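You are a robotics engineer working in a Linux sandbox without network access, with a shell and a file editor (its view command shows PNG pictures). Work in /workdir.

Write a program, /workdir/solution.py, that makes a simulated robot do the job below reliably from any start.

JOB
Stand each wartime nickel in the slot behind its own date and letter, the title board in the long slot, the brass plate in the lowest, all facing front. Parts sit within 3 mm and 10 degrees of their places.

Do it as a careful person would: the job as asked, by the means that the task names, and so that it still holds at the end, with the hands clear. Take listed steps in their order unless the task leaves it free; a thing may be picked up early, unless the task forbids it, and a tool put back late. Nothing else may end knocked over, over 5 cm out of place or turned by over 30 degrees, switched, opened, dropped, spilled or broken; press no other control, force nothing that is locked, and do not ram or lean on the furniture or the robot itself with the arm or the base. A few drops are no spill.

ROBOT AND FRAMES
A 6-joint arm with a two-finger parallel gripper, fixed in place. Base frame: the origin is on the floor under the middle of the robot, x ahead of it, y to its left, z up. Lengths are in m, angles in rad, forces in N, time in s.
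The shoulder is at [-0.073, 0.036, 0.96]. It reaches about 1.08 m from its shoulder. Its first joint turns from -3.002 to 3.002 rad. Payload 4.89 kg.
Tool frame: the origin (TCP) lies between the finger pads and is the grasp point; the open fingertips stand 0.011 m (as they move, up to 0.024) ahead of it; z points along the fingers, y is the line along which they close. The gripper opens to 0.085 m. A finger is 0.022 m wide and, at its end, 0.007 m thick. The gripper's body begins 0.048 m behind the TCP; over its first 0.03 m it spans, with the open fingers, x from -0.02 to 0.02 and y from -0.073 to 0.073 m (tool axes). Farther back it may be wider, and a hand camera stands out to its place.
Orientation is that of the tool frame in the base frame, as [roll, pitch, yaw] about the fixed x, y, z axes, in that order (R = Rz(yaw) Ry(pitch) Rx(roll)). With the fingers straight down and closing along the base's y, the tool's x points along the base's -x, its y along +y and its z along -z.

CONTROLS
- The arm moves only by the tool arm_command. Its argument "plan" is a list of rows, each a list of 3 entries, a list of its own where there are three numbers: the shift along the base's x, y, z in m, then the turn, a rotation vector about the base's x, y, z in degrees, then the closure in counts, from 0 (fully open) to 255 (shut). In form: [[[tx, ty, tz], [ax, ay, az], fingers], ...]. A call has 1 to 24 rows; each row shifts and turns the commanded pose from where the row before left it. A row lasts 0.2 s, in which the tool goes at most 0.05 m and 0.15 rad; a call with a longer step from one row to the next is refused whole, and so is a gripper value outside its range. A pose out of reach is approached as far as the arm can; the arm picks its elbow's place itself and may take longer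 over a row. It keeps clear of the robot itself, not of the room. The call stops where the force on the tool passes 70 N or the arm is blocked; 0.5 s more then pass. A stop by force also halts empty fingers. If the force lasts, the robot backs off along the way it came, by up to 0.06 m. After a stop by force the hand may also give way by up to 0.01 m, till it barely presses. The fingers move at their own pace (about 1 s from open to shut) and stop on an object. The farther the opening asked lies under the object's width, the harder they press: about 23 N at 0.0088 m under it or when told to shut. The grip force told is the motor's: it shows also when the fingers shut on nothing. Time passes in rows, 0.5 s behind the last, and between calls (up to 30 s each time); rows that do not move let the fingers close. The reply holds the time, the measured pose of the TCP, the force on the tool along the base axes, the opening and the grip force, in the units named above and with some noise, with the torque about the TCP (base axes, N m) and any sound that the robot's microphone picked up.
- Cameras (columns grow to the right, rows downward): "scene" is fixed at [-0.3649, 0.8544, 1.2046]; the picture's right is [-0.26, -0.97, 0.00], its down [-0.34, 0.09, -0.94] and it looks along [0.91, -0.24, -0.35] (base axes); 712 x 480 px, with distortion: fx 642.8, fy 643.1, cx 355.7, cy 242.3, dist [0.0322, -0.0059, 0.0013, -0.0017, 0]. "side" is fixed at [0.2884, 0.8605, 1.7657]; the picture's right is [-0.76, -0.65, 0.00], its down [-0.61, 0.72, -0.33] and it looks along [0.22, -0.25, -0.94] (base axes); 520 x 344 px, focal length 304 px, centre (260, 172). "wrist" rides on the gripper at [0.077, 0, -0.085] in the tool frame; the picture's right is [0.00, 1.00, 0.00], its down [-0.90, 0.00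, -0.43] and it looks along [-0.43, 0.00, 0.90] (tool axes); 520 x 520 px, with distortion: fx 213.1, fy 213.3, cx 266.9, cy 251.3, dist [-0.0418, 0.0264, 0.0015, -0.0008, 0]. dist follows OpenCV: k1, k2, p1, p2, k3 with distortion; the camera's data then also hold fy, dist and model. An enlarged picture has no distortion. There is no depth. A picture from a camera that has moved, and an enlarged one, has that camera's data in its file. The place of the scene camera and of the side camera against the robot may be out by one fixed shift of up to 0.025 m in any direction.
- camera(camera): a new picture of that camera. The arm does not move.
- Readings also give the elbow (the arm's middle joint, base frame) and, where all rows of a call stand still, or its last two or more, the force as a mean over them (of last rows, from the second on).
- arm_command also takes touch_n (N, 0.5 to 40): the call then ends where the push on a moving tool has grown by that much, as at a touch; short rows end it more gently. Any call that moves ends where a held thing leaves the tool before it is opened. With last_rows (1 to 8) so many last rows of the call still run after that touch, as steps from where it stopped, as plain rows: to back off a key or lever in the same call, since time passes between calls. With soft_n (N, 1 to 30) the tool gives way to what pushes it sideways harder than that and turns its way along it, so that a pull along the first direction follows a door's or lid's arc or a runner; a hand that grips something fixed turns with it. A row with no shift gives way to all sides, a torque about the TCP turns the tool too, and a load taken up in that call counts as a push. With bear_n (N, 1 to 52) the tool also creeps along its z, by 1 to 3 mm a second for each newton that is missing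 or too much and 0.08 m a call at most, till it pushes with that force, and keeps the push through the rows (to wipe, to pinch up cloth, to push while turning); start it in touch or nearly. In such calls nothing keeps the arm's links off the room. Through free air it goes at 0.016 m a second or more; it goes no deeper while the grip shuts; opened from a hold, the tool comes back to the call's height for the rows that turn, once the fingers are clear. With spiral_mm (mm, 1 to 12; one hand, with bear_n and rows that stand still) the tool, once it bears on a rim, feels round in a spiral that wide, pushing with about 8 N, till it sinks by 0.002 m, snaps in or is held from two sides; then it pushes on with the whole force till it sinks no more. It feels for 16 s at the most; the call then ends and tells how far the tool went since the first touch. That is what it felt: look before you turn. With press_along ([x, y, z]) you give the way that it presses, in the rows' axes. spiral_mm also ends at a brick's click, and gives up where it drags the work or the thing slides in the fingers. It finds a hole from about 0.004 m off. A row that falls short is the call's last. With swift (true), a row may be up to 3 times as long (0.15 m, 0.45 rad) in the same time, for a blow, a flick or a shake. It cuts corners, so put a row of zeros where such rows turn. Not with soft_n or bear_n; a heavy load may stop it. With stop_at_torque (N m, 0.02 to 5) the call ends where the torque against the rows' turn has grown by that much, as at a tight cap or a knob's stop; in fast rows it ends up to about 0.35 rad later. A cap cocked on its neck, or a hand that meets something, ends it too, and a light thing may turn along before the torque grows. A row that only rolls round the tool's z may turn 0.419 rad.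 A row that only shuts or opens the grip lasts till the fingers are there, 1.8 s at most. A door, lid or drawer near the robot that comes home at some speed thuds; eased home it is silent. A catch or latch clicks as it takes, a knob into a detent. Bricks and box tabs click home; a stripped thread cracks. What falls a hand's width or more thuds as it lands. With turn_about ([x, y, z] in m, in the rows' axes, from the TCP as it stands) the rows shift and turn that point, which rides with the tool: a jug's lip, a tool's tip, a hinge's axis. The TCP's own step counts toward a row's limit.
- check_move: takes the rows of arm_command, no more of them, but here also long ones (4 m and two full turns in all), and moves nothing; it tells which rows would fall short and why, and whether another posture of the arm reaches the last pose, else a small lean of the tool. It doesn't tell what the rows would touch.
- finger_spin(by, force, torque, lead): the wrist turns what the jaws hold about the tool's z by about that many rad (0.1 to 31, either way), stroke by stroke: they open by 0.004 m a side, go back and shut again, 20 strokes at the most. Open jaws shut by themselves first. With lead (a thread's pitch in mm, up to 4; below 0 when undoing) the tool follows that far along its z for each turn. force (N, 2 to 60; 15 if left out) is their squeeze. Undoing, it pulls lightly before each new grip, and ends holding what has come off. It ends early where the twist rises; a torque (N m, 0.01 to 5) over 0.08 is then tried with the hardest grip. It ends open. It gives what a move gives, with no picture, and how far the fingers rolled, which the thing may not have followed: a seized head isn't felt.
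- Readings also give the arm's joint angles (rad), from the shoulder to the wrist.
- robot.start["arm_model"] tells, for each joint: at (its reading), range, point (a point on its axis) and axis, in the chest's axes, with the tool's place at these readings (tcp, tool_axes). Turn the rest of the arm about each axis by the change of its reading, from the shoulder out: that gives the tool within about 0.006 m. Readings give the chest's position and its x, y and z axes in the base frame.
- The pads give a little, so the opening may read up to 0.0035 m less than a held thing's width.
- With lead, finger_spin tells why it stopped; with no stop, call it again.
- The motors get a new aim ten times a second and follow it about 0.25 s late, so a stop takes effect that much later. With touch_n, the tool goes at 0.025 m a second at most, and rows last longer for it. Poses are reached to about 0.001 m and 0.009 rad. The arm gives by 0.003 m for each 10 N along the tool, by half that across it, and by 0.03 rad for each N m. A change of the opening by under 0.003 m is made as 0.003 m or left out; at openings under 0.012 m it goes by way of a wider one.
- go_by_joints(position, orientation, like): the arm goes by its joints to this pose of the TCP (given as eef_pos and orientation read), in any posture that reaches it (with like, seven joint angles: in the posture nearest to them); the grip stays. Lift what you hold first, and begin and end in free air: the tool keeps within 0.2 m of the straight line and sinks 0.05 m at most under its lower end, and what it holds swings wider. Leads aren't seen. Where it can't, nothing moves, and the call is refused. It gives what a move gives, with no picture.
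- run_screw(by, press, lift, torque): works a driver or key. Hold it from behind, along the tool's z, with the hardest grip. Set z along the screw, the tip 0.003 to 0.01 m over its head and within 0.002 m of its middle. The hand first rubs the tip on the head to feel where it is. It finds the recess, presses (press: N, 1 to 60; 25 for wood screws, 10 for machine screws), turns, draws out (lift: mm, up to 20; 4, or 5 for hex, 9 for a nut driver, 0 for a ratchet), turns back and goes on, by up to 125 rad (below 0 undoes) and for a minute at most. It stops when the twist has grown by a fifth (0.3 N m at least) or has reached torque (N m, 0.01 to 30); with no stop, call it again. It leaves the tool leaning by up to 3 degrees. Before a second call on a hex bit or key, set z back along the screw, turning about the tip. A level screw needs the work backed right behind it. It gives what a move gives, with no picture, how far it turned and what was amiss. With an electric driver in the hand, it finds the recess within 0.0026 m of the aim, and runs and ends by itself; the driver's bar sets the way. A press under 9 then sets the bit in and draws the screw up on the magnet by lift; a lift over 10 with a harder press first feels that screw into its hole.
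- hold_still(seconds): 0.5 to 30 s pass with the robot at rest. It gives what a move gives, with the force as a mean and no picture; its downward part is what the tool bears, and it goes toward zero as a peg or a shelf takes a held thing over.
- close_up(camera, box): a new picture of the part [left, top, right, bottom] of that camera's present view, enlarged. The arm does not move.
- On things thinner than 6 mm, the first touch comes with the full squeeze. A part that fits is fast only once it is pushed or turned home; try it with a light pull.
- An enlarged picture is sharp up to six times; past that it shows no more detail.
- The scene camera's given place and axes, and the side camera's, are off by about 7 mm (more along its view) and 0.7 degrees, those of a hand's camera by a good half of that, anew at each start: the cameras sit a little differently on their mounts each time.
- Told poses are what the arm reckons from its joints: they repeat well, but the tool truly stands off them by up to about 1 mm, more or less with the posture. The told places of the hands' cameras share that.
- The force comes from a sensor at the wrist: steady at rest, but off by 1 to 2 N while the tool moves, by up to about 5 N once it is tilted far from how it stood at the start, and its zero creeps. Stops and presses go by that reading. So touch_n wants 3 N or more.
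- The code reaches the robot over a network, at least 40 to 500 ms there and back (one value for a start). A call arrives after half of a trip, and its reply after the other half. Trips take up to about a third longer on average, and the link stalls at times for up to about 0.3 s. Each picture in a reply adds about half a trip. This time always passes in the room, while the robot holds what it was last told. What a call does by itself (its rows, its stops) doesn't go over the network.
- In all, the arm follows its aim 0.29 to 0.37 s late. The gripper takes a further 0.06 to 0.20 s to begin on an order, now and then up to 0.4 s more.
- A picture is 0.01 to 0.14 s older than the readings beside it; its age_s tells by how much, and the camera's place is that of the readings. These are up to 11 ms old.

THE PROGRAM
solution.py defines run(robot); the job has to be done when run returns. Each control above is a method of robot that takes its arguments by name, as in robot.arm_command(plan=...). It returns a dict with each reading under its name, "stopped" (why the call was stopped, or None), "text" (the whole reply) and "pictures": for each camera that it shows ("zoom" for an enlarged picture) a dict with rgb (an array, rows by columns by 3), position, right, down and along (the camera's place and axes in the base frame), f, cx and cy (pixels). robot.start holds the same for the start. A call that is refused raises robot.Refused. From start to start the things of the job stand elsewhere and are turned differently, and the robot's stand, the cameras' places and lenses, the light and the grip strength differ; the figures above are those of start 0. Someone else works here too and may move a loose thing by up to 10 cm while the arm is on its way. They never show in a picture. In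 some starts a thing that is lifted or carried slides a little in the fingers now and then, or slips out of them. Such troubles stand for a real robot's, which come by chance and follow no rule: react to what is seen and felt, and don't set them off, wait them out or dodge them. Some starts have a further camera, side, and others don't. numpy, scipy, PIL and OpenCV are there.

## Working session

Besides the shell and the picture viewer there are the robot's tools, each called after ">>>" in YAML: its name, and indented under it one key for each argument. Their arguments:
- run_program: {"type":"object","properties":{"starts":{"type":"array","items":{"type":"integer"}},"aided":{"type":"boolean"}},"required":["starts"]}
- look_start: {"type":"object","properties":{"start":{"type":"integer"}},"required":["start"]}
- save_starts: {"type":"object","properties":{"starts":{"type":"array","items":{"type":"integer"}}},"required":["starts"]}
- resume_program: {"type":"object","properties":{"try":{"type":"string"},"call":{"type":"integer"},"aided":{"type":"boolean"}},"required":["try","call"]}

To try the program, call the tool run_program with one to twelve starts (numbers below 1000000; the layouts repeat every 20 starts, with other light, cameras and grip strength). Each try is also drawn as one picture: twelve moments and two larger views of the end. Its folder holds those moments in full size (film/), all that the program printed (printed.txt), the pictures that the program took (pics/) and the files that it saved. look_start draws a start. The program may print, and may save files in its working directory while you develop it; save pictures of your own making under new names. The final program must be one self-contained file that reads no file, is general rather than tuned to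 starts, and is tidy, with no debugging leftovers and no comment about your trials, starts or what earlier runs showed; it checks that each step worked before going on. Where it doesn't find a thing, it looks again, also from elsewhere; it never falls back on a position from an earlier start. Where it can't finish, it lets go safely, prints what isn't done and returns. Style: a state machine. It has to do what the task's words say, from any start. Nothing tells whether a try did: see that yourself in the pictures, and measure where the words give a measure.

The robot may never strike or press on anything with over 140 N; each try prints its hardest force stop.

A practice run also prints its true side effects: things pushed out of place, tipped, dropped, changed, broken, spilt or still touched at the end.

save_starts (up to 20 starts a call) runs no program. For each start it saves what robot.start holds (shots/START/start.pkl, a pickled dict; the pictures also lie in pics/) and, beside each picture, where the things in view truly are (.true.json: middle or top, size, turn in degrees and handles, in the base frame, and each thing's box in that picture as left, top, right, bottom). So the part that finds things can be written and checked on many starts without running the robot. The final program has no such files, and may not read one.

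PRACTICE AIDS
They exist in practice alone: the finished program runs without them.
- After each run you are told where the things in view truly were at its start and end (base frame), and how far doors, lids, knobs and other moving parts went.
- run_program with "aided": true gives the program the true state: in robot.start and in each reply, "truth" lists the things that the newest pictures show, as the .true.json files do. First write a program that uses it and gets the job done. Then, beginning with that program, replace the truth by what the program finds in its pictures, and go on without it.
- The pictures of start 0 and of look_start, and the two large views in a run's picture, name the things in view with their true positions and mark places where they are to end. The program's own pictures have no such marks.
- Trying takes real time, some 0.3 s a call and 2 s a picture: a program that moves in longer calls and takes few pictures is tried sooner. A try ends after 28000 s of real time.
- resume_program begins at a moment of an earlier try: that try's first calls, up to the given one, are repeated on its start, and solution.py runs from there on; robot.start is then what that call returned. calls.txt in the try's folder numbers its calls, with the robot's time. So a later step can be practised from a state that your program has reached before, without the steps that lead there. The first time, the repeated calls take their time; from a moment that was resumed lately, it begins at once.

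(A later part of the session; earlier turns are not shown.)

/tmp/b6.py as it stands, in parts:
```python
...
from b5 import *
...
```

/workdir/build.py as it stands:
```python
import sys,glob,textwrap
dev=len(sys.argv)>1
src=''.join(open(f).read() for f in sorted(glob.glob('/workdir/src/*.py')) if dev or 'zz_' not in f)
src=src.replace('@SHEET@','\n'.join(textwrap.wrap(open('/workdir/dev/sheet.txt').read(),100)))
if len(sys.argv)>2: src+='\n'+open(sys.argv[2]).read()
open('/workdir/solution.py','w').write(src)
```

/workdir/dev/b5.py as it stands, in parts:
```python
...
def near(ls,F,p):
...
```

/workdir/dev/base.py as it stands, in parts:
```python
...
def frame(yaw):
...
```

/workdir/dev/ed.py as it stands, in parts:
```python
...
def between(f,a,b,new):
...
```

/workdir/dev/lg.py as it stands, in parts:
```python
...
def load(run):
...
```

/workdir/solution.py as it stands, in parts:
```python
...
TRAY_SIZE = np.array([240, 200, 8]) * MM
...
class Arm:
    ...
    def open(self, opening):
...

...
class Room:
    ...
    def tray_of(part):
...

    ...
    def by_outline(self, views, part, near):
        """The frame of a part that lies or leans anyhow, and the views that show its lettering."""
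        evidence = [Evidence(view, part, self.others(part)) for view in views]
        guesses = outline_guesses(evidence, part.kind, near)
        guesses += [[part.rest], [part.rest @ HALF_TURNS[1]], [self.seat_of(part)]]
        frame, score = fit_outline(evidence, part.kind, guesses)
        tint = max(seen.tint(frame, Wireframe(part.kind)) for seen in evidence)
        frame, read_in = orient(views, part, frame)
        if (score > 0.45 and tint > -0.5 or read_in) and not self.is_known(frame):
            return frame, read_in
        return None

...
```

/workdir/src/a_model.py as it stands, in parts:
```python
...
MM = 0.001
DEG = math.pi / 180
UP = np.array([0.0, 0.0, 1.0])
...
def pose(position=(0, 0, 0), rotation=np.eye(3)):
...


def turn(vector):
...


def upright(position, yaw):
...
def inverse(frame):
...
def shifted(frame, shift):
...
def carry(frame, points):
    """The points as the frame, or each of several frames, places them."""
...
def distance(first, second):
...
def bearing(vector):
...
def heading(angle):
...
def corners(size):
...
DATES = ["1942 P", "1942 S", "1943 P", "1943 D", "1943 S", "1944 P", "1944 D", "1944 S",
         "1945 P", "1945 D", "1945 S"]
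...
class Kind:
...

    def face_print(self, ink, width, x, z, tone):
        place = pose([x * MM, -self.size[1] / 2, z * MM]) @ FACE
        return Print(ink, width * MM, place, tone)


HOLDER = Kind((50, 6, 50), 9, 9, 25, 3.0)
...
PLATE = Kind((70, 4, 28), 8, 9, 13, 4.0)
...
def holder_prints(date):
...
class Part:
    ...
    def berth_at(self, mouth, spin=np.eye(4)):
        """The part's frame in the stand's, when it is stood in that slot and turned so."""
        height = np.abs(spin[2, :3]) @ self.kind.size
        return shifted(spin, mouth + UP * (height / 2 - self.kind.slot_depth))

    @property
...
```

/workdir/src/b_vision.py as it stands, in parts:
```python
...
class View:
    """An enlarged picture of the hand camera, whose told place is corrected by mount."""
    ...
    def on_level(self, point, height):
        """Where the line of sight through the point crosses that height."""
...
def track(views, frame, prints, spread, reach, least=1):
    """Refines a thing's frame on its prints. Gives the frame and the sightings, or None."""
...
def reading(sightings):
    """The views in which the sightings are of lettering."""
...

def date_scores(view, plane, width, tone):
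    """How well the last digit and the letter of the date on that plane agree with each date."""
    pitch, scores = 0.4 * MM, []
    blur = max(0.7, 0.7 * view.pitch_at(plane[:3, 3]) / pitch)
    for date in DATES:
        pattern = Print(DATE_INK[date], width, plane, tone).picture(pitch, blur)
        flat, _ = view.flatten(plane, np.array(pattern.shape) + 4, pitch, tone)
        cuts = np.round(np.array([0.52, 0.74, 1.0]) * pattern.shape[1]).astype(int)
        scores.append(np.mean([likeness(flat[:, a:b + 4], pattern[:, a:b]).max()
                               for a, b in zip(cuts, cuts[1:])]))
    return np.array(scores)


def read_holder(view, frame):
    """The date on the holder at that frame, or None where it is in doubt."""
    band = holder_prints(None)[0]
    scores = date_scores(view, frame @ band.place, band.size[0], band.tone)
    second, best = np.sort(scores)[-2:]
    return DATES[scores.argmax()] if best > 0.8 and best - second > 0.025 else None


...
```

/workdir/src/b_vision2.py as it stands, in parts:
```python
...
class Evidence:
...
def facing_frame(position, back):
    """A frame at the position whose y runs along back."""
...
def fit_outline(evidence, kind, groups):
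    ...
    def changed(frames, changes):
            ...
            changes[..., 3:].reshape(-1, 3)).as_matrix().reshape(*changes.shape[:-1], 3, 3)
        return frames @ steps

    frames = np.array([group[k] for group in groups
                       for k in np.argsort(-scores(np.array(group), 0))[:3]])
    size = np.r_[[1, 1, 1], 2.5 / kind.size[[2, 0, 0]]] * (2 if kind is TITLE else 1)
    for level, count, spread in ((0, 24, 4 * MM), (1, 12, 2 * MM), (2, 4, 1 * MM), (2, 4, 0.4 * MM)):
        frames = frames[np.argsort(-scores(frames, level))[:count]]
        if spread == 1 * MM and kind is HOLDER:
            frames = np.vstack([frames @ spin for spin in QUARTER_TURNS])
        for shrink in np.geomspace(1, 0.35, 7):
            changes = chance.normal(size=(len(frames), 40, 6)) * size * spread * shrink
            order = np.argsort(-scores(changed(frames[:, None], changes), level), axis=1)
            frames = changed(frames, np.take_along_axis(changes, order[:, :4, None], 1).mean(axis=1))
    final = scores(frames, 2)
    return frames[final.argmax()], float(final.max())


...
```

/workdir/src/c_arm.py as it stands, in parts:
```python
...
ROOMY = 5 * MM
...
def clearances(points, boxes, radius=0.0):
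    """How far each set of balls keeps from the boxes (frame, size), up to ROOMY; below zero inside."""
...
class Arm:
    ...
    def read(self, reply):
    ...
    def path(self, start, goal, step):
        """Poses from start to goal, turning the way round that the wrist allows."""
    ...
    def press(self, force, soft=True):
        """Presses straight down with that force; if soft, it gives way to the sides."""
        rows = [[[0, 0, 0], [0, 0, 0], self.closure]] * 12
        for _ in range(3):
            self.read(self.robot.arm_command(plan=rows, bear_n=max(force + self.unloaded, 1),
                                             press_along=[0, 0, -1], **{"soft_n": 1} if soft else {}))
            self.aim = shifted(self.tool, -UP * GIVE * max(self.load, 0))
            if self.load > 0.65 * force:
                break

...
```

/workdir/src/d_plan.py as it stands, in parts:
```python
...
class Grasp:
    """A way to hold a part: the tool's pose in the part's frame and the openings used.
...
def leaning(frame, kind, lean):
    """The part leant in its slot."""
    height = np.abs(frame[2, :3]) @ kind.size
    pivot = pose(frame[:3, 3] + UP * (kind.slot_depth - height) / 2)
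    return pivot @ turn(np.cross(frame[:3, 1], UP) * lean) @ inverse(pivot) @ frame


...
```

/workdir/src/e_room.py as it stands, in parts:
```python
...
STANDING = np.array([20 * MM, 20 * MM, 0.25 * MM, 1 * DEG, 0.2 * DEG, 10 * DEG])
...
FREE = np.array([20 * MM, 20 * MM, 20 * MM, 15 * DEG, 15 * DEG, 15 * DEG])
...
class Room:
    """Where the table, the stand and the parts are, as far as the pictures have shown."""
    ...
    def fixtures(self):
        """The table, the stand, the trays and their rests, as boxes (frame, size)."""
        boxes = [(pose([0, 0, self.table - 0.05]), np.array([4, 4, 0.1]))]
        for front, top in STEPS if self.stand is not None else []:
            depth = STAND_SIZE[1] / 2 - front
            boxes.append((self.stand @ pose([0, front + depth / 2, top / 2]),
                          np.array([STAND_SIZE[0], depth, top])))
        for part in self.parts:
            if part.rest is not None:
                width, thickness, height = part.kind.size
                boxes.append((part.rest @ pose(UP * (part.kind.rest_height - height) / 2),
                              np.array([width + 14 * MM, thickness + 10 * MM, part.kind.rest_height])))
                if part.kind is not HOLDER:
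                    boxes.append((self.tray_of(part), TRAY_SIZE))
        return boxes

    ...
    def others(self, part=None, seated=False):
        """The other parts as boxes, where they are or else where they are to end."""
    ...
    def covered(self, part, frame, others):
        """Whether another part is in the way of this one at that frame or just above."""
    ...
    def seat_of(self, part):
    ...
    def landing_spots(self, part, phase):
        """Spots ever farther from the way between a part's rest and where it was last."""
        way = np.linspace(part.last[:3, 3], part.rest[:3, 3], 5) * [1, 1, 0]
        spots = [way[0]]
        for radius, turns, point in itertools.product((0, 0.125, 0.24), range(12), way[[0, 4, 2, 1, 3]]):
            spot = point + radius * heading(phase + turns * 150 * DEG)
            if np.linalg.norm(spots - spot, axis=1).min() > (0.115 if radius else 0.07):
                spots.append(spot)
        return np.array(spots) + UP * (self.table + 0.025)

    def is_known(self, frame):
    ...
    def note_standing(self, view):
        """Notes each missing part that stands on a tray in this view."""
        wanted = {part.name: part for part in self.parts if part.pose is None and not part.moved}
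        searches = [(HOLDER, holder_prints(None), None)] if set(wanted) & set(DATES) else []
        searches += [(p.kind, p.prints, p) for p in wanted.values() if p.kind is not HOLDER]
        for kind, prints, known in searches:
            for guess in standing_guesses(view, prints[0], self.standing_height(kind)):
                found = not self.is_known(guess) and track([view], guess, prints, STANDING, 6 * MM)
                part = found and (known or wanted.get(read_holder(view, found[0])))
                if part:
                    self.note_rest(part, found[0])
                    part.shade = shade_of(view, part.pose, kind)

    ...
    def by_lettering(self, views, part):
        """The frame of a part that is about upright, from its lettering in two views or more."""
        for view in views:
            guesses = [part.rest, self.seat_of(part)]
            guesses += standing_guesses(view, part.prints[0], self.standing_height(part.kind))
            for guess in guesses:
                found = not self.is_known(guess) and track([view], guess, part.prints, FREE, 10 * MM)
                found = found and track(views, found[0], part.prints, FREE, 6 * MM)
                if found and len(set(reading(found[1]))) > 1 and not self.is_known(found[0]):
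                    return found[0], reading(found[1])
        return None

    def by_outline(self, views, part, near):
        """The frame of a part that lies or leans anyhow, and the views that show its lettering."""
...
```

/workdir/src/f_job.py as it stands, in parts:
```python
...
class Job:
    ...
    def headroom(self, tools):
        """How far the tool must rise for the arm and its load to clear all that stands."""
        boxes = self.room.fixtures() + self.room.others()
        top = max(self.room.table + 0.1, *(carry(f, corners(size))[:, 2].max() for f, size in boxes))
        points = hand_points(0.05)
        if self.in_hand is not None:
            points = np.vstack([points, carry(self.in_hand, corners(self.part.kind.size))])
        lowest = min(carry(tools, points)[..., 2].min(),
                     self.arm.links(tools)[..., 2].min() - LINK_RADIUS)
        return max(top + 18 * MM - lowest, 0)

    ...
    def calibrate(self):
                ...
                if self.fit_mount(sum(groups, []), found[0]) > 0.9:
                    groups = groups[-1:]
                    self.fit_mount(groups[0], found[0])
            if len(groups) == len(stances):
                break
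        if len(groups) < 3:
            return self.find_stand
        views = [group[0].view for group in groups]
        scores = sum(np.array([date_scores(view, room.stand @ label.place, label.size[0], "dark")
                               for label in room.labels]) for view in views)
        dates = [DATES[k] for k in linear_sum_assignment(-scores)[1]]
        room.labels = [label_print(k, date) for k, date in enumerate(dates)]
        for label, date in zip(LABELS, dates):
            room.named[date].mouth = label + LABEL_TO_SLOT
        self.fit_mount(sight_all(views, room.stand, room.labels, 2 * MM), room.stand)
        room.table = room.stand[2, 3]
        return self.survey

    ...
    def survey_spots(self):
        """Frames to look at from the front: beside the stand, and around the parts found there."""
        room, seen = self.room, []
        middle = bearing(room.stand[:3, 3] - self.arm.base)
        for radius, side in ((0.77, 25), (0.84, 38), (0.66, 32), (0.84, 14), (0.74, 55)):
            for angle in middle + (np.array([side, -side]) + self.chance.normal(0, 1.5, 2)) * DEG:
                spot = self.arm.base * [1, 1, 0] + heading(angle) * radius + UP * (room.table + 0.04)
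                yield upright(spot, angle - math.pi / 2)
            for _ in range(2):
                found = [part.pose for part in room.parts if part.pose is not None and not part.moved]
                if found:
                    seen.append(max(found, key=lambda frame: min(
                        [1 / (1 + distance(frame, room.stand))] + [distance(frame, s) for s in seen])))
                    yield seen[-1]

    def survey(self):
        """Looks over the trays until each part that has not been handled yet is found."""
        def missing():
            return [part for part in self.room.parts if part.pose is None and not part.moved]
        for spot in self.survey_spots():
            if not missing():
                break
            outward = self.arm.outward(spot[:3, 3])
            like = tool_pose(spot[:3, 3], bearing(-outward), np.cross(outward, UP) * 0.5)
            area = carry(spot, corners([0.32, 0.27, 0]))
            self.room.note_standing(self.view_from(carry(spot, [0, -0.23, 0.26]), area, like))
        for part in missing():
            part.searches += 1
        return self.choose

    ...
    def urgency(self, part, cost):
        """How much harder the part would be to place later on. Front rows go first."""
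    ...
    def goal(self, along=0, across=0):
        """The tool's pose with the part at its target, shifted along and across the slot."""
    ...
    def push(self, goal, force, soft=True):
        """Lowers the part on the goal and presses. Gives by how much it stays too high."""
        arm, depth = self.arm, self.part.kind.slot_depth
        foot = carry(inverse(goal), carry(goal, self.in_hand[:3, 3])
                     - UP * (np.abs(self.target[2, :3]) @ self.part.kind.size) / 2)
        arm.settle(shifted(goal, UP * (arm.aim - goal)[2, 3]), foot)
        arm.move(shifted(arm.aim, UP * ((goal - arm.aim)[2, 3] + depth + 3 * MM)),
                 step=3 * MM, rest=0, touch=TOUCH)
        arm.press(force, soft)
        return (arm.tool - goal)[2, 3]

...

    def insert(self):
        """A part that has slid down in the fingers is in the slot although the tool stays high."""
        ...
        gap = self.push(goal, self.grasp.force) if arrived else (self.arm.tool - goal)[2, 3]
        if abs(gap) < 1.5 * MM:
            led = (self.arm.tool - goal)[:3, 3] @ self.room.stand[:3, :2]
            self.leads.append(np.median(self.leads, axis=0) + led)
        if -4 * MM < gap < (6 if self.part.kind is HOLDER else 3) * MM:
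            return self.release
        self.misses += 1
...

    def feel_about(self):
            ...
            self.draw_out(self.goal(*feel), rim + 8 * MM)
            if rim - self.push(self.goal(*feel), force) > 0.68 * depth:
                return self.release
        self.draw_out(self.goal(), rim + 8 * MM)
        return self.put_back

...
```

```bash
cd /workdir && cat > /tmp/e2.py <<'E'
import sys; sys.path.insert(0,'/workdir/dev'); from ed import *
sub(R,'''                found = not self.is_known(guess) and track([view], guess, prints, STANDING, 6 * MM)
''','''                found = not self.is_known(guess) and track([view], guess, prints, STANDING, 6 * MM,
                                                           min(len(prints), 2))
''')
sub(R,'''                if found and len(set(reading(found[1]))) > 1 and not self.is_known(found[0]):
                    return found[0], reading(found[1])
''','''                read_in = set(reading(found[1])) if found and not self.is_known(found[0]) else ()
                if len(read_in) > 1 and (part.kind is not HOLDER
                                         or any(read_holder(seen, found[0]) for seen in read_in)):
                    return found[0], reading(found[1])
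''')
sub(J,'''        if abs(gap) < 1.5 * MM:
            led = (self.arm.tool - goal)[:3, 3] @ self.room.stand[:3, :2]
            self.leads.append(np.median(self.leads, axis=0) + led)
''','''        if abs(gap) < 1.5 * MM:
            self.note_lead()
''')
sub(J,'''    def insert(self):''','''    def note_lead(self):
        """Remembers how far aside of its goal the slot has taken the tool."""
        led = (self.arm.tool - self.goal())[:3, 3] @ self.room.stand[:3, :2]
        self.leads.append(np.median(self.leads, axis=0) + led)

    def insert(self):''')
sub(J,'''force) > 0.68 * depth:
''','''force) > 0.68 * depth:
                self.note_lead()
''')
E
python3 /tmp/e2.py && python3 build.py && ls dev; grep -l "drop" dev/*.py; grep -h "outline" runs/01[2456]*/dev.txt -A1 | grep -B1 "noted" | grep -v "^--" | paste - - | awk '{print $2,$7,$8,$10,$(NF-3),$(NF-2),$(NF-1),$NF}' | grep -v brass | head -50
```

```text
b1.py
b2.py
b3.py
b4.py
b5.py
b6.py
base.py
col.py
col2.py
drops.py
ed.py
faces.pkl
fit1.py
geo.py
glyph1.py
glyph2.py
glyph3.py
inject.py
labels.pkl
lastlog.py
lay.py
laytab.py
lg.py
mkplate.py
p1.py
p2.py
p3.py
pl.py
plates.pkl
q1.py
q2.py
q3.py
q4.py
q5.py
rect1.py
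rect2.py
sheet.txt
sm.py
t1.py
t2.py
tl.py
tr.py
x15.npy
dev/col.py
dev/col2.py
dev/drops.py
dev/inject.py
dev/t2.py
0.57 1945 S seen0 -0.2 -1.5] yaw0.3 tilt88/90
0.62 1945 S seen0 -0.1 -1.5] yaw0.5 tilt89/90
0.57 1944 P seen1 -0.5 0.5] yaw0.8 tilt12/11
0.65 1945 S seen0 -0.6 -1.4] yaw0.0 tilt88/90
0.43 title board seen1 -1. ] yaw0.8 tilt6/6
0.69 1945 D seen1 -0.9 -0.4] yaw-0.2 tilt1/1
0.50 1945 S seen1 -0.7 -0.5] yaw-0.1 tilt9/8
0.43 1945 S seen1 -2. ] yaw-0.3 tilt7/8
0.71 noted 1944 placed=False -0.9 -1.7] yaw-0.2 tilt87/90
0.69 1944 D seen0 -0.1 -0.6] yaw-0.8 tilt87/90
0.66 1944 D seen1 0.8 -0.3] yaw-0.1 tilt0/0
0.82 title board seen10 -0.8 -1.4] yaw0.1 tilt111/111
0.89 title board seen12 -0.9 -1.2] yaw0.1 tilt111/111
0.90 noted title placed=False -0.7 -0.9] yaw0.1 tilt111/111
0.90 title board seen12 -0.8 -1.1] yaw0.1 tilt111/111
0.92 title board seen12 -1. ] yaw0.1 tilt111/111
0.72 noted 1945 placed=False -1.4 -2.2] yaw-0.6 tilt87/90
0.99 title board seen0 -1.3 0.4] yaw0.2 tilt89/90
1.00 title board seen0 -1.5 -0.1] yaw0.0 tilt89/90
0.99 title board seen0 -1.2 0.4] yaw0.1 tilt89/90
1.01 title board seen0 -1.5 -0.4] yaw-0.1 tilt89/90
0.98 title board seen0 -1.5 -0.1] yaw-0.1 tilt90/90
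1.00 title board seen0 -1.1 -0.2] yaw-0.1 tilt90/90
1.00 title board seen0 -1.5 -0.2] yaw0.0 tilt90/90
1.00 title board seen0 -1.5 -0.3] yaw0.0 tilt90/90
1.00 title board seen0 0. ] yaw0.0 tilt89/90
0.99 title board seen0 -0.8 -0.5] yaw0.0 tilt90/90
0.72 ] noted S -1. -2.2] yaw-0.3 tilt89/90
0.70 noted 1942 placed=False 0.9 -0.7] yaw0.3 tilt76/79
0.70 1942 S seen4 0.6 -0.3] yaw0.6 tilt77/79
0.74 1942 S seen4 0.4 0.3] yaw0.6 tilt87/90
0.54 1942 S seen1 -0.2 -0.7] yaw0.2 tilt0/0
0.80 noted title placed=False 0. -1.7] yaw0.8 tilt91/90
0.95 title board seen12 0.6 -1.4] yaw0.3 tilt67/67
0.95 title board seen12 0.6 -1.4] yaw0.2 tilt67/67
0.94 title board seen12 0.5 -1.4] yaw0.3 tilt67/67
0.93 title board seen12 0.5 -1.3] yaw0.3 tilt67/67
0.95 title board seen11 0. -2.3] yaw0.1 tilt94/94
0.93 noted title placed=False -0. -1.9] yaw0.1 tilt94/94
0.94 title board seen11 -0. -2.1] yaw0.1 tilt94/94
1.01 title board seen0 -0.4 -0.5] yaw-0.6 tilt89/90
0.96 title board seen0 -1. ] yaw-0.0 tilt89/90
```

```bash
cd /workdir && cat dev/b6.py | head -30; echo ------; cat dev/b4.py | head -30; cat dev/inject.py
```

```text
import sys; sys.path[:0]=['/workdir','/workdir/dev']
from lg import *
from solution import *
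np.set_printoptions(precision=2,suppress=True,linewidth=200)
for run in ('012_start0','012_start4','012_start5','012_start6'):
    L=load(run); S=[]
    for l in L:
        p=l['parts']['title board']
        if p['pose'] is None or p['moved']: continue
        v=View(l['pic'],L[-1]['mount'])
        if v.pitch_at(p['pose'][:3,3])<.0011: S+=sight_all([v],p['pose'],TITLE_PRINTS,6*MM); F=p['pose']
    F[2,3]=.8105
    def res(x):
        G=nudged(F,np.r_[x[:2]*MM,0,0,0,x[2]*DEG]); r=[]
        for s in S:
            k=TITLE_PRINTS.index(s.lettering); P=s.points*[1+x[3]/100,1,1]+[0,0,x[4+(k==2)]*MM]
            r.append((s.view.project(carry(G,P))-s.pixels).ravel()/.3)
        return np.concatenate(r)
    o=least_squares(res,np.zeros(6),loss='soft_l1'); print(run,len(S),o.x,np.abs(o.fun).mean().round(2))
------
import sys; sys.path[:0]=['/workdir','/workdir/dev']
from lg import *
from solution import *
np.set_printoptions(precision=2,suppress=True,linewidth=200)
for run,a,b in (('012_start4',458,469),('012_start4',494,504),('012_start4',529,540),('012_start5',906,919),('012_start5',947,959),('012_start5',1002,1014),('012_start6',480,490)):
    L=[l for l in load(run) if a<=l['n']<=b]; V=[View(l['pic'],l['mount']) for l in L]
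    F=L[0]['stand']@Part('',PLATE,[],LOWEST_SLOT).seat
    E=sight_all(V,F,[PLATE_EDGE],5*MM); T=sight_all(V,F,PLATE_PRINTS,5*MM)
    def res(x):
        G=nudged(F,x[:6]*[MM,MM,MM,DEG,DEG,DEG]); r=[x[3:4]/.3,x[6:]/30]
        for s in E:
            P=(s.points[[0,2]]+s.points[[1,3]])/2*[1+x[6]/100,1,1]; q=(s.pixels[[0,2]]+s.pixels[[1,3]])/2
            r.append((s.view.project(carry(G,P))-q).ravel()/.3)
        for s in T:
            c=np.array([0,0,3.5*MM]); P=(s.points-c)*[1+x[7]/100,1,1+x[10]/100]+c+[x[8]*MM,0,x[9]*MM]
            r.append((s.view.project(carry(G,P))-s.pixels).ravel()/.3)
        return np.concatenate(r)
    o=least_squares(res,np.zeros(11),loss='soft_l1'); print(run,len(E),len(T),o.x[:6],'edge%',o.x[6].round(2),'text% x z h%',o.x[7:],np.abs(o.fun).mean().round(2))
def _first(job):
    room, arm = job.room, job.arm; done = set(); ss0, in0 = job.sight_slot, job.inspect
    def sight_slot():
        if job.part.kind is TITLE and "drop" not in done:
            done.add("drop"); rng = np.random.default_rng(int(room.stand[0, 3] * 100))
            f = rng.uniform(0, 0.3); a = job.aloft(arm.aim); F = a @ job.in_hand
            a = shifted(a, (room.seat_of(job.part) - F)[:3, 3] * [f, f, 0] - F[:3, 1] * 0.02)
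            P = pose(a[:3, 3]); a = P @ turn(F[:3, 0] * rng.choice([-1, 1]) * 12 * DEG) @ inverse(P) @ a
            job.cross_to(a); arm.open(0.03); arm.move(rest=4); dbg("    INJECT drop", f); raise Slipped
        return ss0()
    def inspect():
        if "lean" not in done:
            done.add("lean"); rng = np.random.default_rng(int(room.stand[1, 3] * 100))
            for job.part in (max(room.parts[:11], key=lambda p: p.mouth[1] + rng.normal(0, 1e-3)), room.parts[int(rng.integers(4))], room.parts[11]):
                part = job.part
                if not part.placed: continue
                planner = Planner(arm, part.kind, pinches_of(part.kind)); F = room.seat_of(part)
                costs = planner.stance(F, room.fixtures() + room.others(part), True); job.grasp = planner.grasps[costs.argmin()]
                if costs.min() < math.inf and job.close_on(planner.leant(F, job.grasp)):
                    arm.open(0.012); s = 1 if part.mouth[1] > 0.04 and part.kind is HOLDER else rng.choice([-1, 1])
                    arm.move(shifted(arm.aim, F[:3, 1] * s * (8.5 if part.kind is HOLDER else 9.5) * MM), step=1.5 * MM)
                    arm.move(shifted(arm.aim, UP * 0.03), step=0.005); job.in_hand = None; dbg("    INJECT lean", part.name, s)
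                else: dbg("    INJECT lean failed", part.name, costs.min())
        return in0()
    job.sight_slot, job.inspect = sight_slot, inspect
    return job.find_stand
```

```bash
cd /workdir && cat > /tmp/b7.py <<'E'
import sys; sys.path[:0]=['/workdir','/workdir/dev']
from b5 import *
for run in sys.argv[1:]:
    L=load(run); ls=[l for l in L if l['state']=='drop brass plate']
    for i in range(0,len(ls)-3,4):
        g=ls[i:i+4]; l=g[0]; V=[View(m['pic'],m['mount']) for m in g]
        r=Room(.76); r.stand=l['stand']; p=r.named['brass plate']; p.shade=np.array([.39,.98,4.3])
        T0=[t for m in L for t in m['truth'] if 'brass' in t['name']][0]; p.rest=p.last=upright(T0['centre'],T0['yaw']*DEG)
        spot=np.mean([v.on_level(v.eye+np.linalg.inv(v.matrix[:,:3])@[260,260,1],.785) for v in V],0)
        f=r.by_lettering(V,p) or r.by_outline(V,p,spot); print(run[2:],l['n'],'search',f and (len(f[1]),near(g,f[0],p)),flush=True)
E
export OMP_NUM_THREADS=1; (python3 /tmp/b7.py 011_start2 011_start8 011_start9 > /tmp/a.txt 2>&1 & python3 /tmp/b7.py 011_start11 011_start12 011_start16 > /tmp/b.txt 2>&1; wait); cat /tmp/a.txt /tmp/b.txt | cut -c1-200
```

```text
   [outline 0.77 tint [ 0.5  0.5 -0.2 -0.1]] 1_start2 174 search (4, 'err[ 0.1  0.5 -0.8] yaw-0 tilt0/0')
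   [outline 0.95 tint [0.8 0.6 0.7 0.9]] 1_start8 167 search (8, 'err[-0.6 -1.5  0. ] yaw-0 tilt72/74')
   [outline 0.79 tint [ 0.6  0.5 -0.5 -0.3]] 1_start9 148 search (4, 'err[-1.9 -0.5  0.9] yaw1 tilt2/0')
   [outline 0.88 tint [ 0.8  0.9 -0.6  0.7]] 1_start11 167 search (7, 'err[-0.1 -0.8  1.9] yaw-0 tilt75/76')
1_start12 149 search (4, 'err[ 0.2 -1.3 -0.2] yaw-0 tilt4/0')
   [outline 0.94 tint [0.9 0.9 0.9 0.9]] 1_start16 160 search (6, 'err[-0.2 -0.4  0.2] yaw0 tilt113/112')
```

```bash
cd /workdir && cat > /tmp/e3.py <<'E'
import sys; sys.path.insert(0,'/workdir/dev'); from ed import *
sub(R,'''        if (score > 0.45 and tint > -0.5 or read_in) and not self.is_known(frame):
''','''        clear = score > (0.45 if part.kind is HOLDER else 0.6) and tint > 0
        if (clear or read_in) and not self.is_known(frame):
''')
E
python3 /tmp/e3.py && python3 build.py && awk 'length>100{print FILENAME":"FNR": "$0}' src/[a-f]*.py; python3 -m pyflakes solution.py 2>&1 | head
```

```text
src/b_vision2.py:70:         xx, yy, xy = ((a * b).sum(axis=2) for a, b in ((across, across), (down, down), (across, down)))
src/b_vision2.py:104:         return [facing_frame(centre + normal * HOLDER.size[1] / 2, normal) for centre, normal in found]
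src/b_vision2.py:182:     for level, count, spread in ((0, 24, 4 * MM), (1, 12, 2 * MM), (2, 4, 1 * MM), (2, 4, 0.4 * MM)):
src/b_vision2.py:189:             frames = changed(frames, np.take_along_axis(changes, order[:, :4, None], 1).mean(axis=1))
src/c_arm.py:55:     """How far each set of balls keeps from the boxes (frame, size), up to ROOMY; below zero inside."""
src/c_arm.py:189:                                              press_along=[0, 0, -1], **{"soft_n": 1} if soft else {}))
src/d_plan.py:58:             yield Grasp(spin @ tip @ roll, thickness, True, 4 * (kind is PLATE) + 2 * abs(share), 10)
src/e_room.py:39:                               np.array([width + 14 * MM, thickness + 10 * MM, part.kind.rest_height])))
src/e_room.py:56:         return clearances(np.vstack([points + UP * rise * MM for rise in (0, 13, 30)]), others) < -2 * MM
src/e_room.py:75:         frames = [seat @ pose(UP * (np.abs(spin[2, :3]) @ part.kind.size - height) / 2) @ spin @ flip
src/e_room.py:83:         lying = pose(UP * (HOLDER.rest_height + thickness / 2)) @ turn([math.pi * (face_down - 0.5), 0, 0])
src/e_room.py:92:         for radius, turns, point in itertools.product((0, 0.125, 0.24), range(12), way[[0, 4, 2, 1, 3]]):
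src/e_room.py:125:         right = [DATES[date_scores(view, frame @ s.lettering.place, s.lettering.size[0], "dark").argmax()]
src/e_room.py:214:                 found = not self.is_known(guess) and track([view], guess, part.prints, FREE, 10 * MM)
src/f_job.py:60:         top = max(self.room.table + 0.1, *(carry(f, corners(size))[:, 2].max() for f, size in boxes))
src/f_job.py:187:                 spot = self.arm.base * [1, 1, 0] + heading(angle) * radius + UP * (room.table + 0.04)
src/f_job.py:190:                 found = [part.pose for part in room.parts if part.pose is not None and not part.moved]
src/f_job.py:193:                         [1 / (1 + distance(frame, room.stand))] + [distance(frame, s) for s in seen])))
src/f_job.py:272:         free = [part for part in todo if not room.covered(part, room.seat_of(part), room.others(part))]
src/f_job.py:278:                 self.part = max(ready, key=lambda part: len(ready) > 1 and self.urgency(part, costs[part]))
src/f_job.py:303:         """Brings the fingers round the part at that frame and shuts them. Tells whether it is held."""
python3.13: No module named pyflakes
```

```bash
cd /workdir && cat > /tmp/e4.py <<'E'
import sys; sys.path.insert(0,'/workdir/dev'); from ed import *
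sub(B2,'''        xx, yy, xy = ((a * b).sum(axis=2) for a, b in ((across, across), (down, down), (across, down)))
''','''        xx, yy, xy = (product.sum(axis=2) for product in (across ** 2, down ** 2, across * down))
''')
sub(B2,'''        return [facing_frame(centre + normal * HOLDER.size[1] / 2, normal) for centre, normal in found]
''','''        return [facing_frame(centre + back * HOLDER.size[1] / 2, back) for centre, back in found]
''')
sub(B2,'''    for level, count, spread in ((0, 24, 4 * MM), (1, 12, 2 * MM), (2, 4, 1 * MM), (2, 4, 0.4 * MM)):
''','''    for level, count, spread in ((0, 24, 4), (1, 12, 2), (2, 4, 1), (2, 4, 0.4)):
''')
sub(B2,"if spread == 1 * MM and","if spread == 1 and")
sub(B2,"* size * spread * shrink","* size * spread * MM * shrink")
sub(B2,'''            frames = changed(frames, np.take_along_axis(changes, order[:, :4, None], 1).mean(axis=1))
''','''            best = np.take_along_axis(changes, order[:, :4, None], axis=1)
            frames = changed(frames, best.mean(axis=1))
''')
sub(C,'"""How far each set of balls keeps from the boxes (frame, size), up to ROOMY; below zero inside."""','"""How far each set of balls keeps outside the boxes (frame, size), up to ROOMY."""')
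sub(C,'''        for _ in range(3):
            self.read(self.robot.arm_command(plan=rows, bear_n=max(force + self.unloaded, 1),
                                             press_along=[0, 0, -1], **{"soft_n": 1} if soft else {}))
''','''        options = {"soft_n": 1} if soft else {}
        for _ in range(3):
            self.read(self.robot.arm_command(plan=rows, bear_n=max(force + self.unloaded, 1),
                                             press_along=[0, 0, -1], **options))
''')
sub(D,'''            yield Grasp(spin @ tip @ roll, thickness, True, 4 * (kind is PLATE) + 2 * abs(share), 10)
''','''            cost = 4 * (kind is PLATE) + 2 * abs(share)
            yield Grasp(spin @ tip @ roll, thickness, True, cost, 10)
''')
sub(R,'''                width, thickness, height = part.kind.size
                boxes.append((part.rest @ pose(UP * (part.kind.rest_height - height) / 2),
                              np.array([width + 14 * MM, thickness + 10 * MM, part.kind.rest_height])))
''','''                (width, thickness, height), rise = part.kind.size, part.kind.rest_height
                boxes.append((part.rest @ pose(UP * (rise - height) / 2),
                              np.array([width + 14 * MM, thickness + 10 * MM, rise])))
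''')
sub(R,'''        return clearances(np.vstack([points + UP * rise * MM for rise in (0, 13, 30)]), others) < -2 * MM
''','''        points = np.vstack([points + UP * rise * MM for rise in (0, 13, 30)])
        return clearances(points, others) < -2 * MM
''')
sub(R,'''        frames = [seat @ pose(UP * (np.abs(spin[2, :3]) @ part.kind.size - height) / 2) @ spin @ flip
''','''        frames = [seat @ pose(UP * (part.kind.height(spin) - height) / 2) @ spin @ flip
''')
sub(A,'''    def face_print(self''','''    def height(self, frame):
        """How high the part stands when it is turned so."""
        return np.abs(frame[2, :3]) @ self.size

    def face_print(self''')
sub(A,'''        height = np.abs(spin[2, :3]) @ self.kind.size
        return shifted(spin, mouth + UP * (height / 2 - self.kind.slot_depth))
''','''        return shifted(spin, mouth + UP * (self.kind.height(spin) / 2 - self.kind.slot_depth))
''')
sub(D,'''    height = np.abs(frame[2, :3]) @ kind.size
    pivot = pose(frame[:3, 3] + UP * (kind.slot_depth - height) / 2)
''','''    pivot = pose(frame[:3, 3] + UP * (kind.slot_depth - kind.height(frame)) / 2)
''')
sub(J,'''        foot = carry(inverse(goal), carry(goal, self.in_hand[:3, 3])
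                     - UP * (np.abs(self.target[2, :3]) @ self.part.kind.size) / 2)
''','''        middle = carry(goal, self.in_hand[:3, 3])
        foot = carry(inverse(goal), middle - UP * self.part.kind.height(self.target) / 2)
''')
sub(R,'''        lying = pose(UP * (HOLDER.rest_height + thickness / 2)) @ turn([math.pi * (face_down - 0.5), 0, 0])
''','''        lying = shifted(turn([math.pi * (face_down - 0.5), 0, 0]),
                        UP * (HOLDER.rest_height + thickness / 2))
''')
sub(R,'''        way = np.linspace(part.last[:3, 3], part.rest[:3, 3], 5) * [1, 1, 0]
        spots = [way[0]]
        for radius, turns, point in itertools.product((0, 0.125, 0.24), range(12), way[[0, 4, 2, 1, 3]]):
''','''        way = np.linspace(part.last[:3, 3], part.rest[:3, 3], 5)[[0, 4, 2, 1, 3]] * [1, 1, 0]
        spots = [way[0]]
        for radius, turns, point in itertools.product((0, 0.125, 0.24), range(12), way):
''')
sub(R,'''        right = [DATES[date_scores(view, frame @ s.lettering.place, s.lettering.size[0], "dark").argmax()]
                 == s.lettering.date for s in sightings]
        return np.mean(right) > 0.6
''','''        return np.mean([DATES[date_scores(view, frame, s.lettering).argmax()] == s.lettering.date
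                        for s in sightings]) > 0.6
''')
sub(B,'''def date_scores(view, plane, width, tone):
    """How well the last digit and the letter of the date on that plane agree with each date."""
    pitch, scores = 0.4 * MM, []
''','''def date_scores(view, frame, lettering):
    """How well the last digit and the letter printed there agree with each date."""
    plane, width, tone = frame @ lettering.place, lettering.size[0], lettering.tone
    pitch, scores = 0.4 * MM, []
''')
sub(B,'''    band = holder_prints(None)[0]
    scores = date_scores(view, frame @ band.place, band.size[0], band.tone)
''','''    scores = date_scores(view, frame, holder_prints(None)[0])
''')
sub(J,'''        scores = sum(np.array([date_scores(view, room.stand @ label.place, label.size[0], "dark")
                               for label in room.labels]) for view in views)
''','''        scores = sum(np.array([date_scores(view, room.stand, label) for label in room.labels])
                     for view in views)
''')
sub(R,'''                found = not self.is_known(guess) and track([view], guess, part.prints, FREE, 10 * MM)
''','''                if self.is_known(guess):
                    continue
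                found = track([view], guess, part.prints, FREE, 10 * MM)
''')
sub(J,'''        top = max(self.room.table + 0.1, *(carry(f, corners(size))[:, 2].max() for f, size in boxes))
''','''        tops = [carry(frame, corners(size))[:, 2].max() for frame, size in boxes]
''')
sub(J,"max(top + 18 * MM - lowest, 0)","max(max(self.room.table + 0.1, *tops) + 18 * MM - lowest, 0)")
between(J,'''        room, seen = self.room, []
''','''    def survey(self):''','''        room, seen = self.room, []
        middle = bearing(room.stand[:3, 3] - self.arm.base)
        foot = self.arm.base * [1, 1, 0] + UP * (room.table + 0.04)

        def novelty(frame):
            return min([1 / (1 + distance(frame, room.stand))] + [distance(frame, s) for s in seen])
        for radius, side in ((0.77, 25), (0.84, 38), (0.66, 32), (0.84, 14), (0.74, 55)):
            for angle in middle + (np.array([side, -side]) + self.chance.normal(0, 1.5, 2)) * DEG:
                yield upright(foot + heading(angle) * radius, angle - math.pi / 2)
            for _ in range(2):
                found = [p.pose for p in room.parts if p.pose is not None and not p.moved]
                if found:
                    seen.append(max(found, key=novelty))
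                    yield seen[-1]

''')
sub(J,'''        free = [part for part in todo if not room.covered(part, room.seat_of(part), room.others(part))]
        clear = [part for part in free if not room.covered(part, part.pose, room.others(part))]
''','''        free = [p for p in todo if not room.covered(p, room.seat_of(p), room.others(p))]
        clear = [p for p in free if not room.covered(p, p.pose, room.others(p))]
''')
sub(J,"max(ready, key=lambda part: len(ready) > 1 and self.urgency(part, costs[part]))","max(ready, key=lambda p: len(ready) > 1 and self.urgency(p, costs[p]))")
sub(J,'"""Brings the fingers round the part at that frame and shuts them. Tells whether it is held."""','"""Shuts the fingers round the part at that frame. Tells whether it is held."""')
E
python3 /tmp/e4.py && python3 build.py && awk 'length>100{print FILENAME":"FNR": "$0}' src/[a-f]*.py; export OMP_NUM_THREADS=1; python3 dev/b5.py "n<140" 016_start39 2>&1 | cut -c1-160 | head; cat build.py; cat dev/sm.py
```

```text
Traceback (most recent call last):
  File "/workdir/dev/b5.py", line 31, in <module>
    r=room_of(l); p=r.named[l['part']]; V=[View(m['pic'],m['mount']) for m in ls]
  File "/workdir/dev/b5.py", line 12, in room_of
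    i=np.argmin(np.linalg.norm(LABELS+LABEL_TO_SLOT-p.mouth,axis=1)); r.labels[i]=label_print(i,p.name)
                               ~~~~~~~~~~~~~~~~~~~~^~~~~~~~
TypeError: unsupported operand type(s) for -: 'float' and 'NoneType'
import sys,glob,textwrap
dev=len(sys.argv)>1
src=''.join(open(f).read() for f in sorted(glob.glob('/workdir/src/*.py')) if dev or 'zz_' not in f)
src=src.replace('@SHEET@','\n'.join(textwrap.wrap(open('/workdir/dev/sheet.txt').read(),100)))
if len(sys.argv)>2: src+='\n'+open(sys.argv[2]).read()
open('/workdir/solution.py','w').write(src)
import sys,glob,re
for d in sorted(glob.glob(f"/workdir/runs/{sys.argv[1]}_start*"),key=lambda d:int(d.split("start")[1])):
    L=open(d+"/dev.txt").read().split("\n"); print("==",d.split("_")[-1],open(d+"/printed.txt").read().strip()[:80], "gaps"," ".join(l.split()[3] for l in L if l.startswith("    push")))
    for l in L:
        if re.search(r"STOP|REFUSED|TEXT|feel_about|put_back|lay_down|\] search|placed=False|regain|straighten|Trace|Error|INJECT|\] take [^=]*$|shove",l) or len(re.findall("survey|find_stand|calibrate",l)) and not l.startswith(("[0-","[2-","[3-")) and int(l[1:].split("-")[0])>25:
            print(re.sub(r"the commanded pose is now the measured one|placed=False","",l)[:int(sys.argv[2]) if len(sys.argv)>2 else 125])
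```

```bash
cd /workdir && export OMP_NUM_THREADS=1; python3 dev/b5.py "20<n<140" 016_start39 2>&1 | cut -c1-150 | head -8; cat > dev/inject2.py <<'E'
def _first(job):
    room, arm = job.room, job.arm; ss0, sp0 = job.sight_slot, job.sight_part; count = {"slot": 0, "part": 0}; st = {}
    def setup():
        if not st:
            st["rng"] = rng = np.random.default_rng(int(abs(job.robot.start["pictures"]["scene"]["rgb"].astype(float).mean()) * 1000))
            st["mode"] = rng.choice(["slot after", "slot after", "slot before", "part before", "part after", "part after"]); st["k"] = int(rng.integers(1, 8))
            dbg("    INJECT plan", st["mode"], st["k"])
    def move(centre):
        rng = st["rng"]; P = pose(centre); d = heading(rng.uniform(0, 6.28)) * rng.uniform(.02, .1); yaw = rng.uniform(-8, 8)
        dbg("    INJECT", st["mode"], d * 1000, round(yaw, 1)); return shifted(P @ turn(UP * yaw * DEG) @ inverse(P), d)
    def stand():
        M = move(room.stand[:3, 3]); room.stand = M @ room.stand
        if job.target is not None: job.target = M @ job.target
        for p in room.parts:
            if p.berth is not None: p.pose = room.stand @ p.berth
    def tray():
        back = min(room.parts[11:], key=lambda p: distance(p.rest, job.part.rest)); T = room.tray_of(back); M = move(T[:3, 3])
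        for p in room.parts:
            if p.rest is not None and clearances(p.rest[None, :3, 3], [(T, TRAY_SIZE + UP)]) < 0:
                p.rest = M @ p.rest
                if not p.moved and p.pose is not None: p.pose = M @ p.pose
    def sight_slot():
        setup(); count["slot"] += 1; now = count["slot"] == st["k"]
        if now and st["mode"] == "slot before": stand()
        nxt = ss0()
        if now and st["mode"] == "slot after": stand()
        return nxt
    def sight_part():
        setup(); count["part"] += 1; now = count["part"] == st["k"]
        if now and st["mode"] == "part before": tray()
        nxt = sp0()
        if now and st["mode"] == "part after": tray()
        return nxt
    job.sight_slot, job.sight_part = sight_slot, sight_part
    return job.find_stand
E
python3 build.py dev dev/inject2.py && python3 -c "import ast;ast.parse(open('solution.py').read())"
```

```text
6_start39 47 verify 1945 D 1 placed=True seen1 [ 0.3 -0.2 -1.1] [0. 0. 0.] err[-0.5  1.8 -0.3] yaw-0 tilt0/0
6_start39 49 sight 1945 P err[0.8 1.  0.4] yaw-0 tilt0/0
6_start39 72 verify 1945 P 1 placed=True seen1 [ 0.4 -0.2 -1.2] [-0.2  0.  -0.1] err[-0.3  1.6 -0.3] yaw-0 tilt0/0
6_start39 74 sight 1945 S err[-0.3  0.7  0.5] yaw0 tilt0/0
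6_start39 98 verify 1945 S 1 placed=True seen1 [-0.1 -0.3 -1.4] [-0.3  0.   0.1] err[-0.2  1.  -0.1] yaw-0 tilt0/0
6_start39 100 sight 1942 P err[0.5 1.3 0.5] yaw-0 tilt0/0
6_start39 120 verify 1942 P 1 placed=True seen1 [ 0.5 -0.3 -1.3] [-0.1  0.1  0.1] err[ 0.   2.5 -0.4] yaw-0 tilt0/0
6_start39 122 sight 1942 S err[0.  1.1 0.4] yaw0 tilt0/0
```

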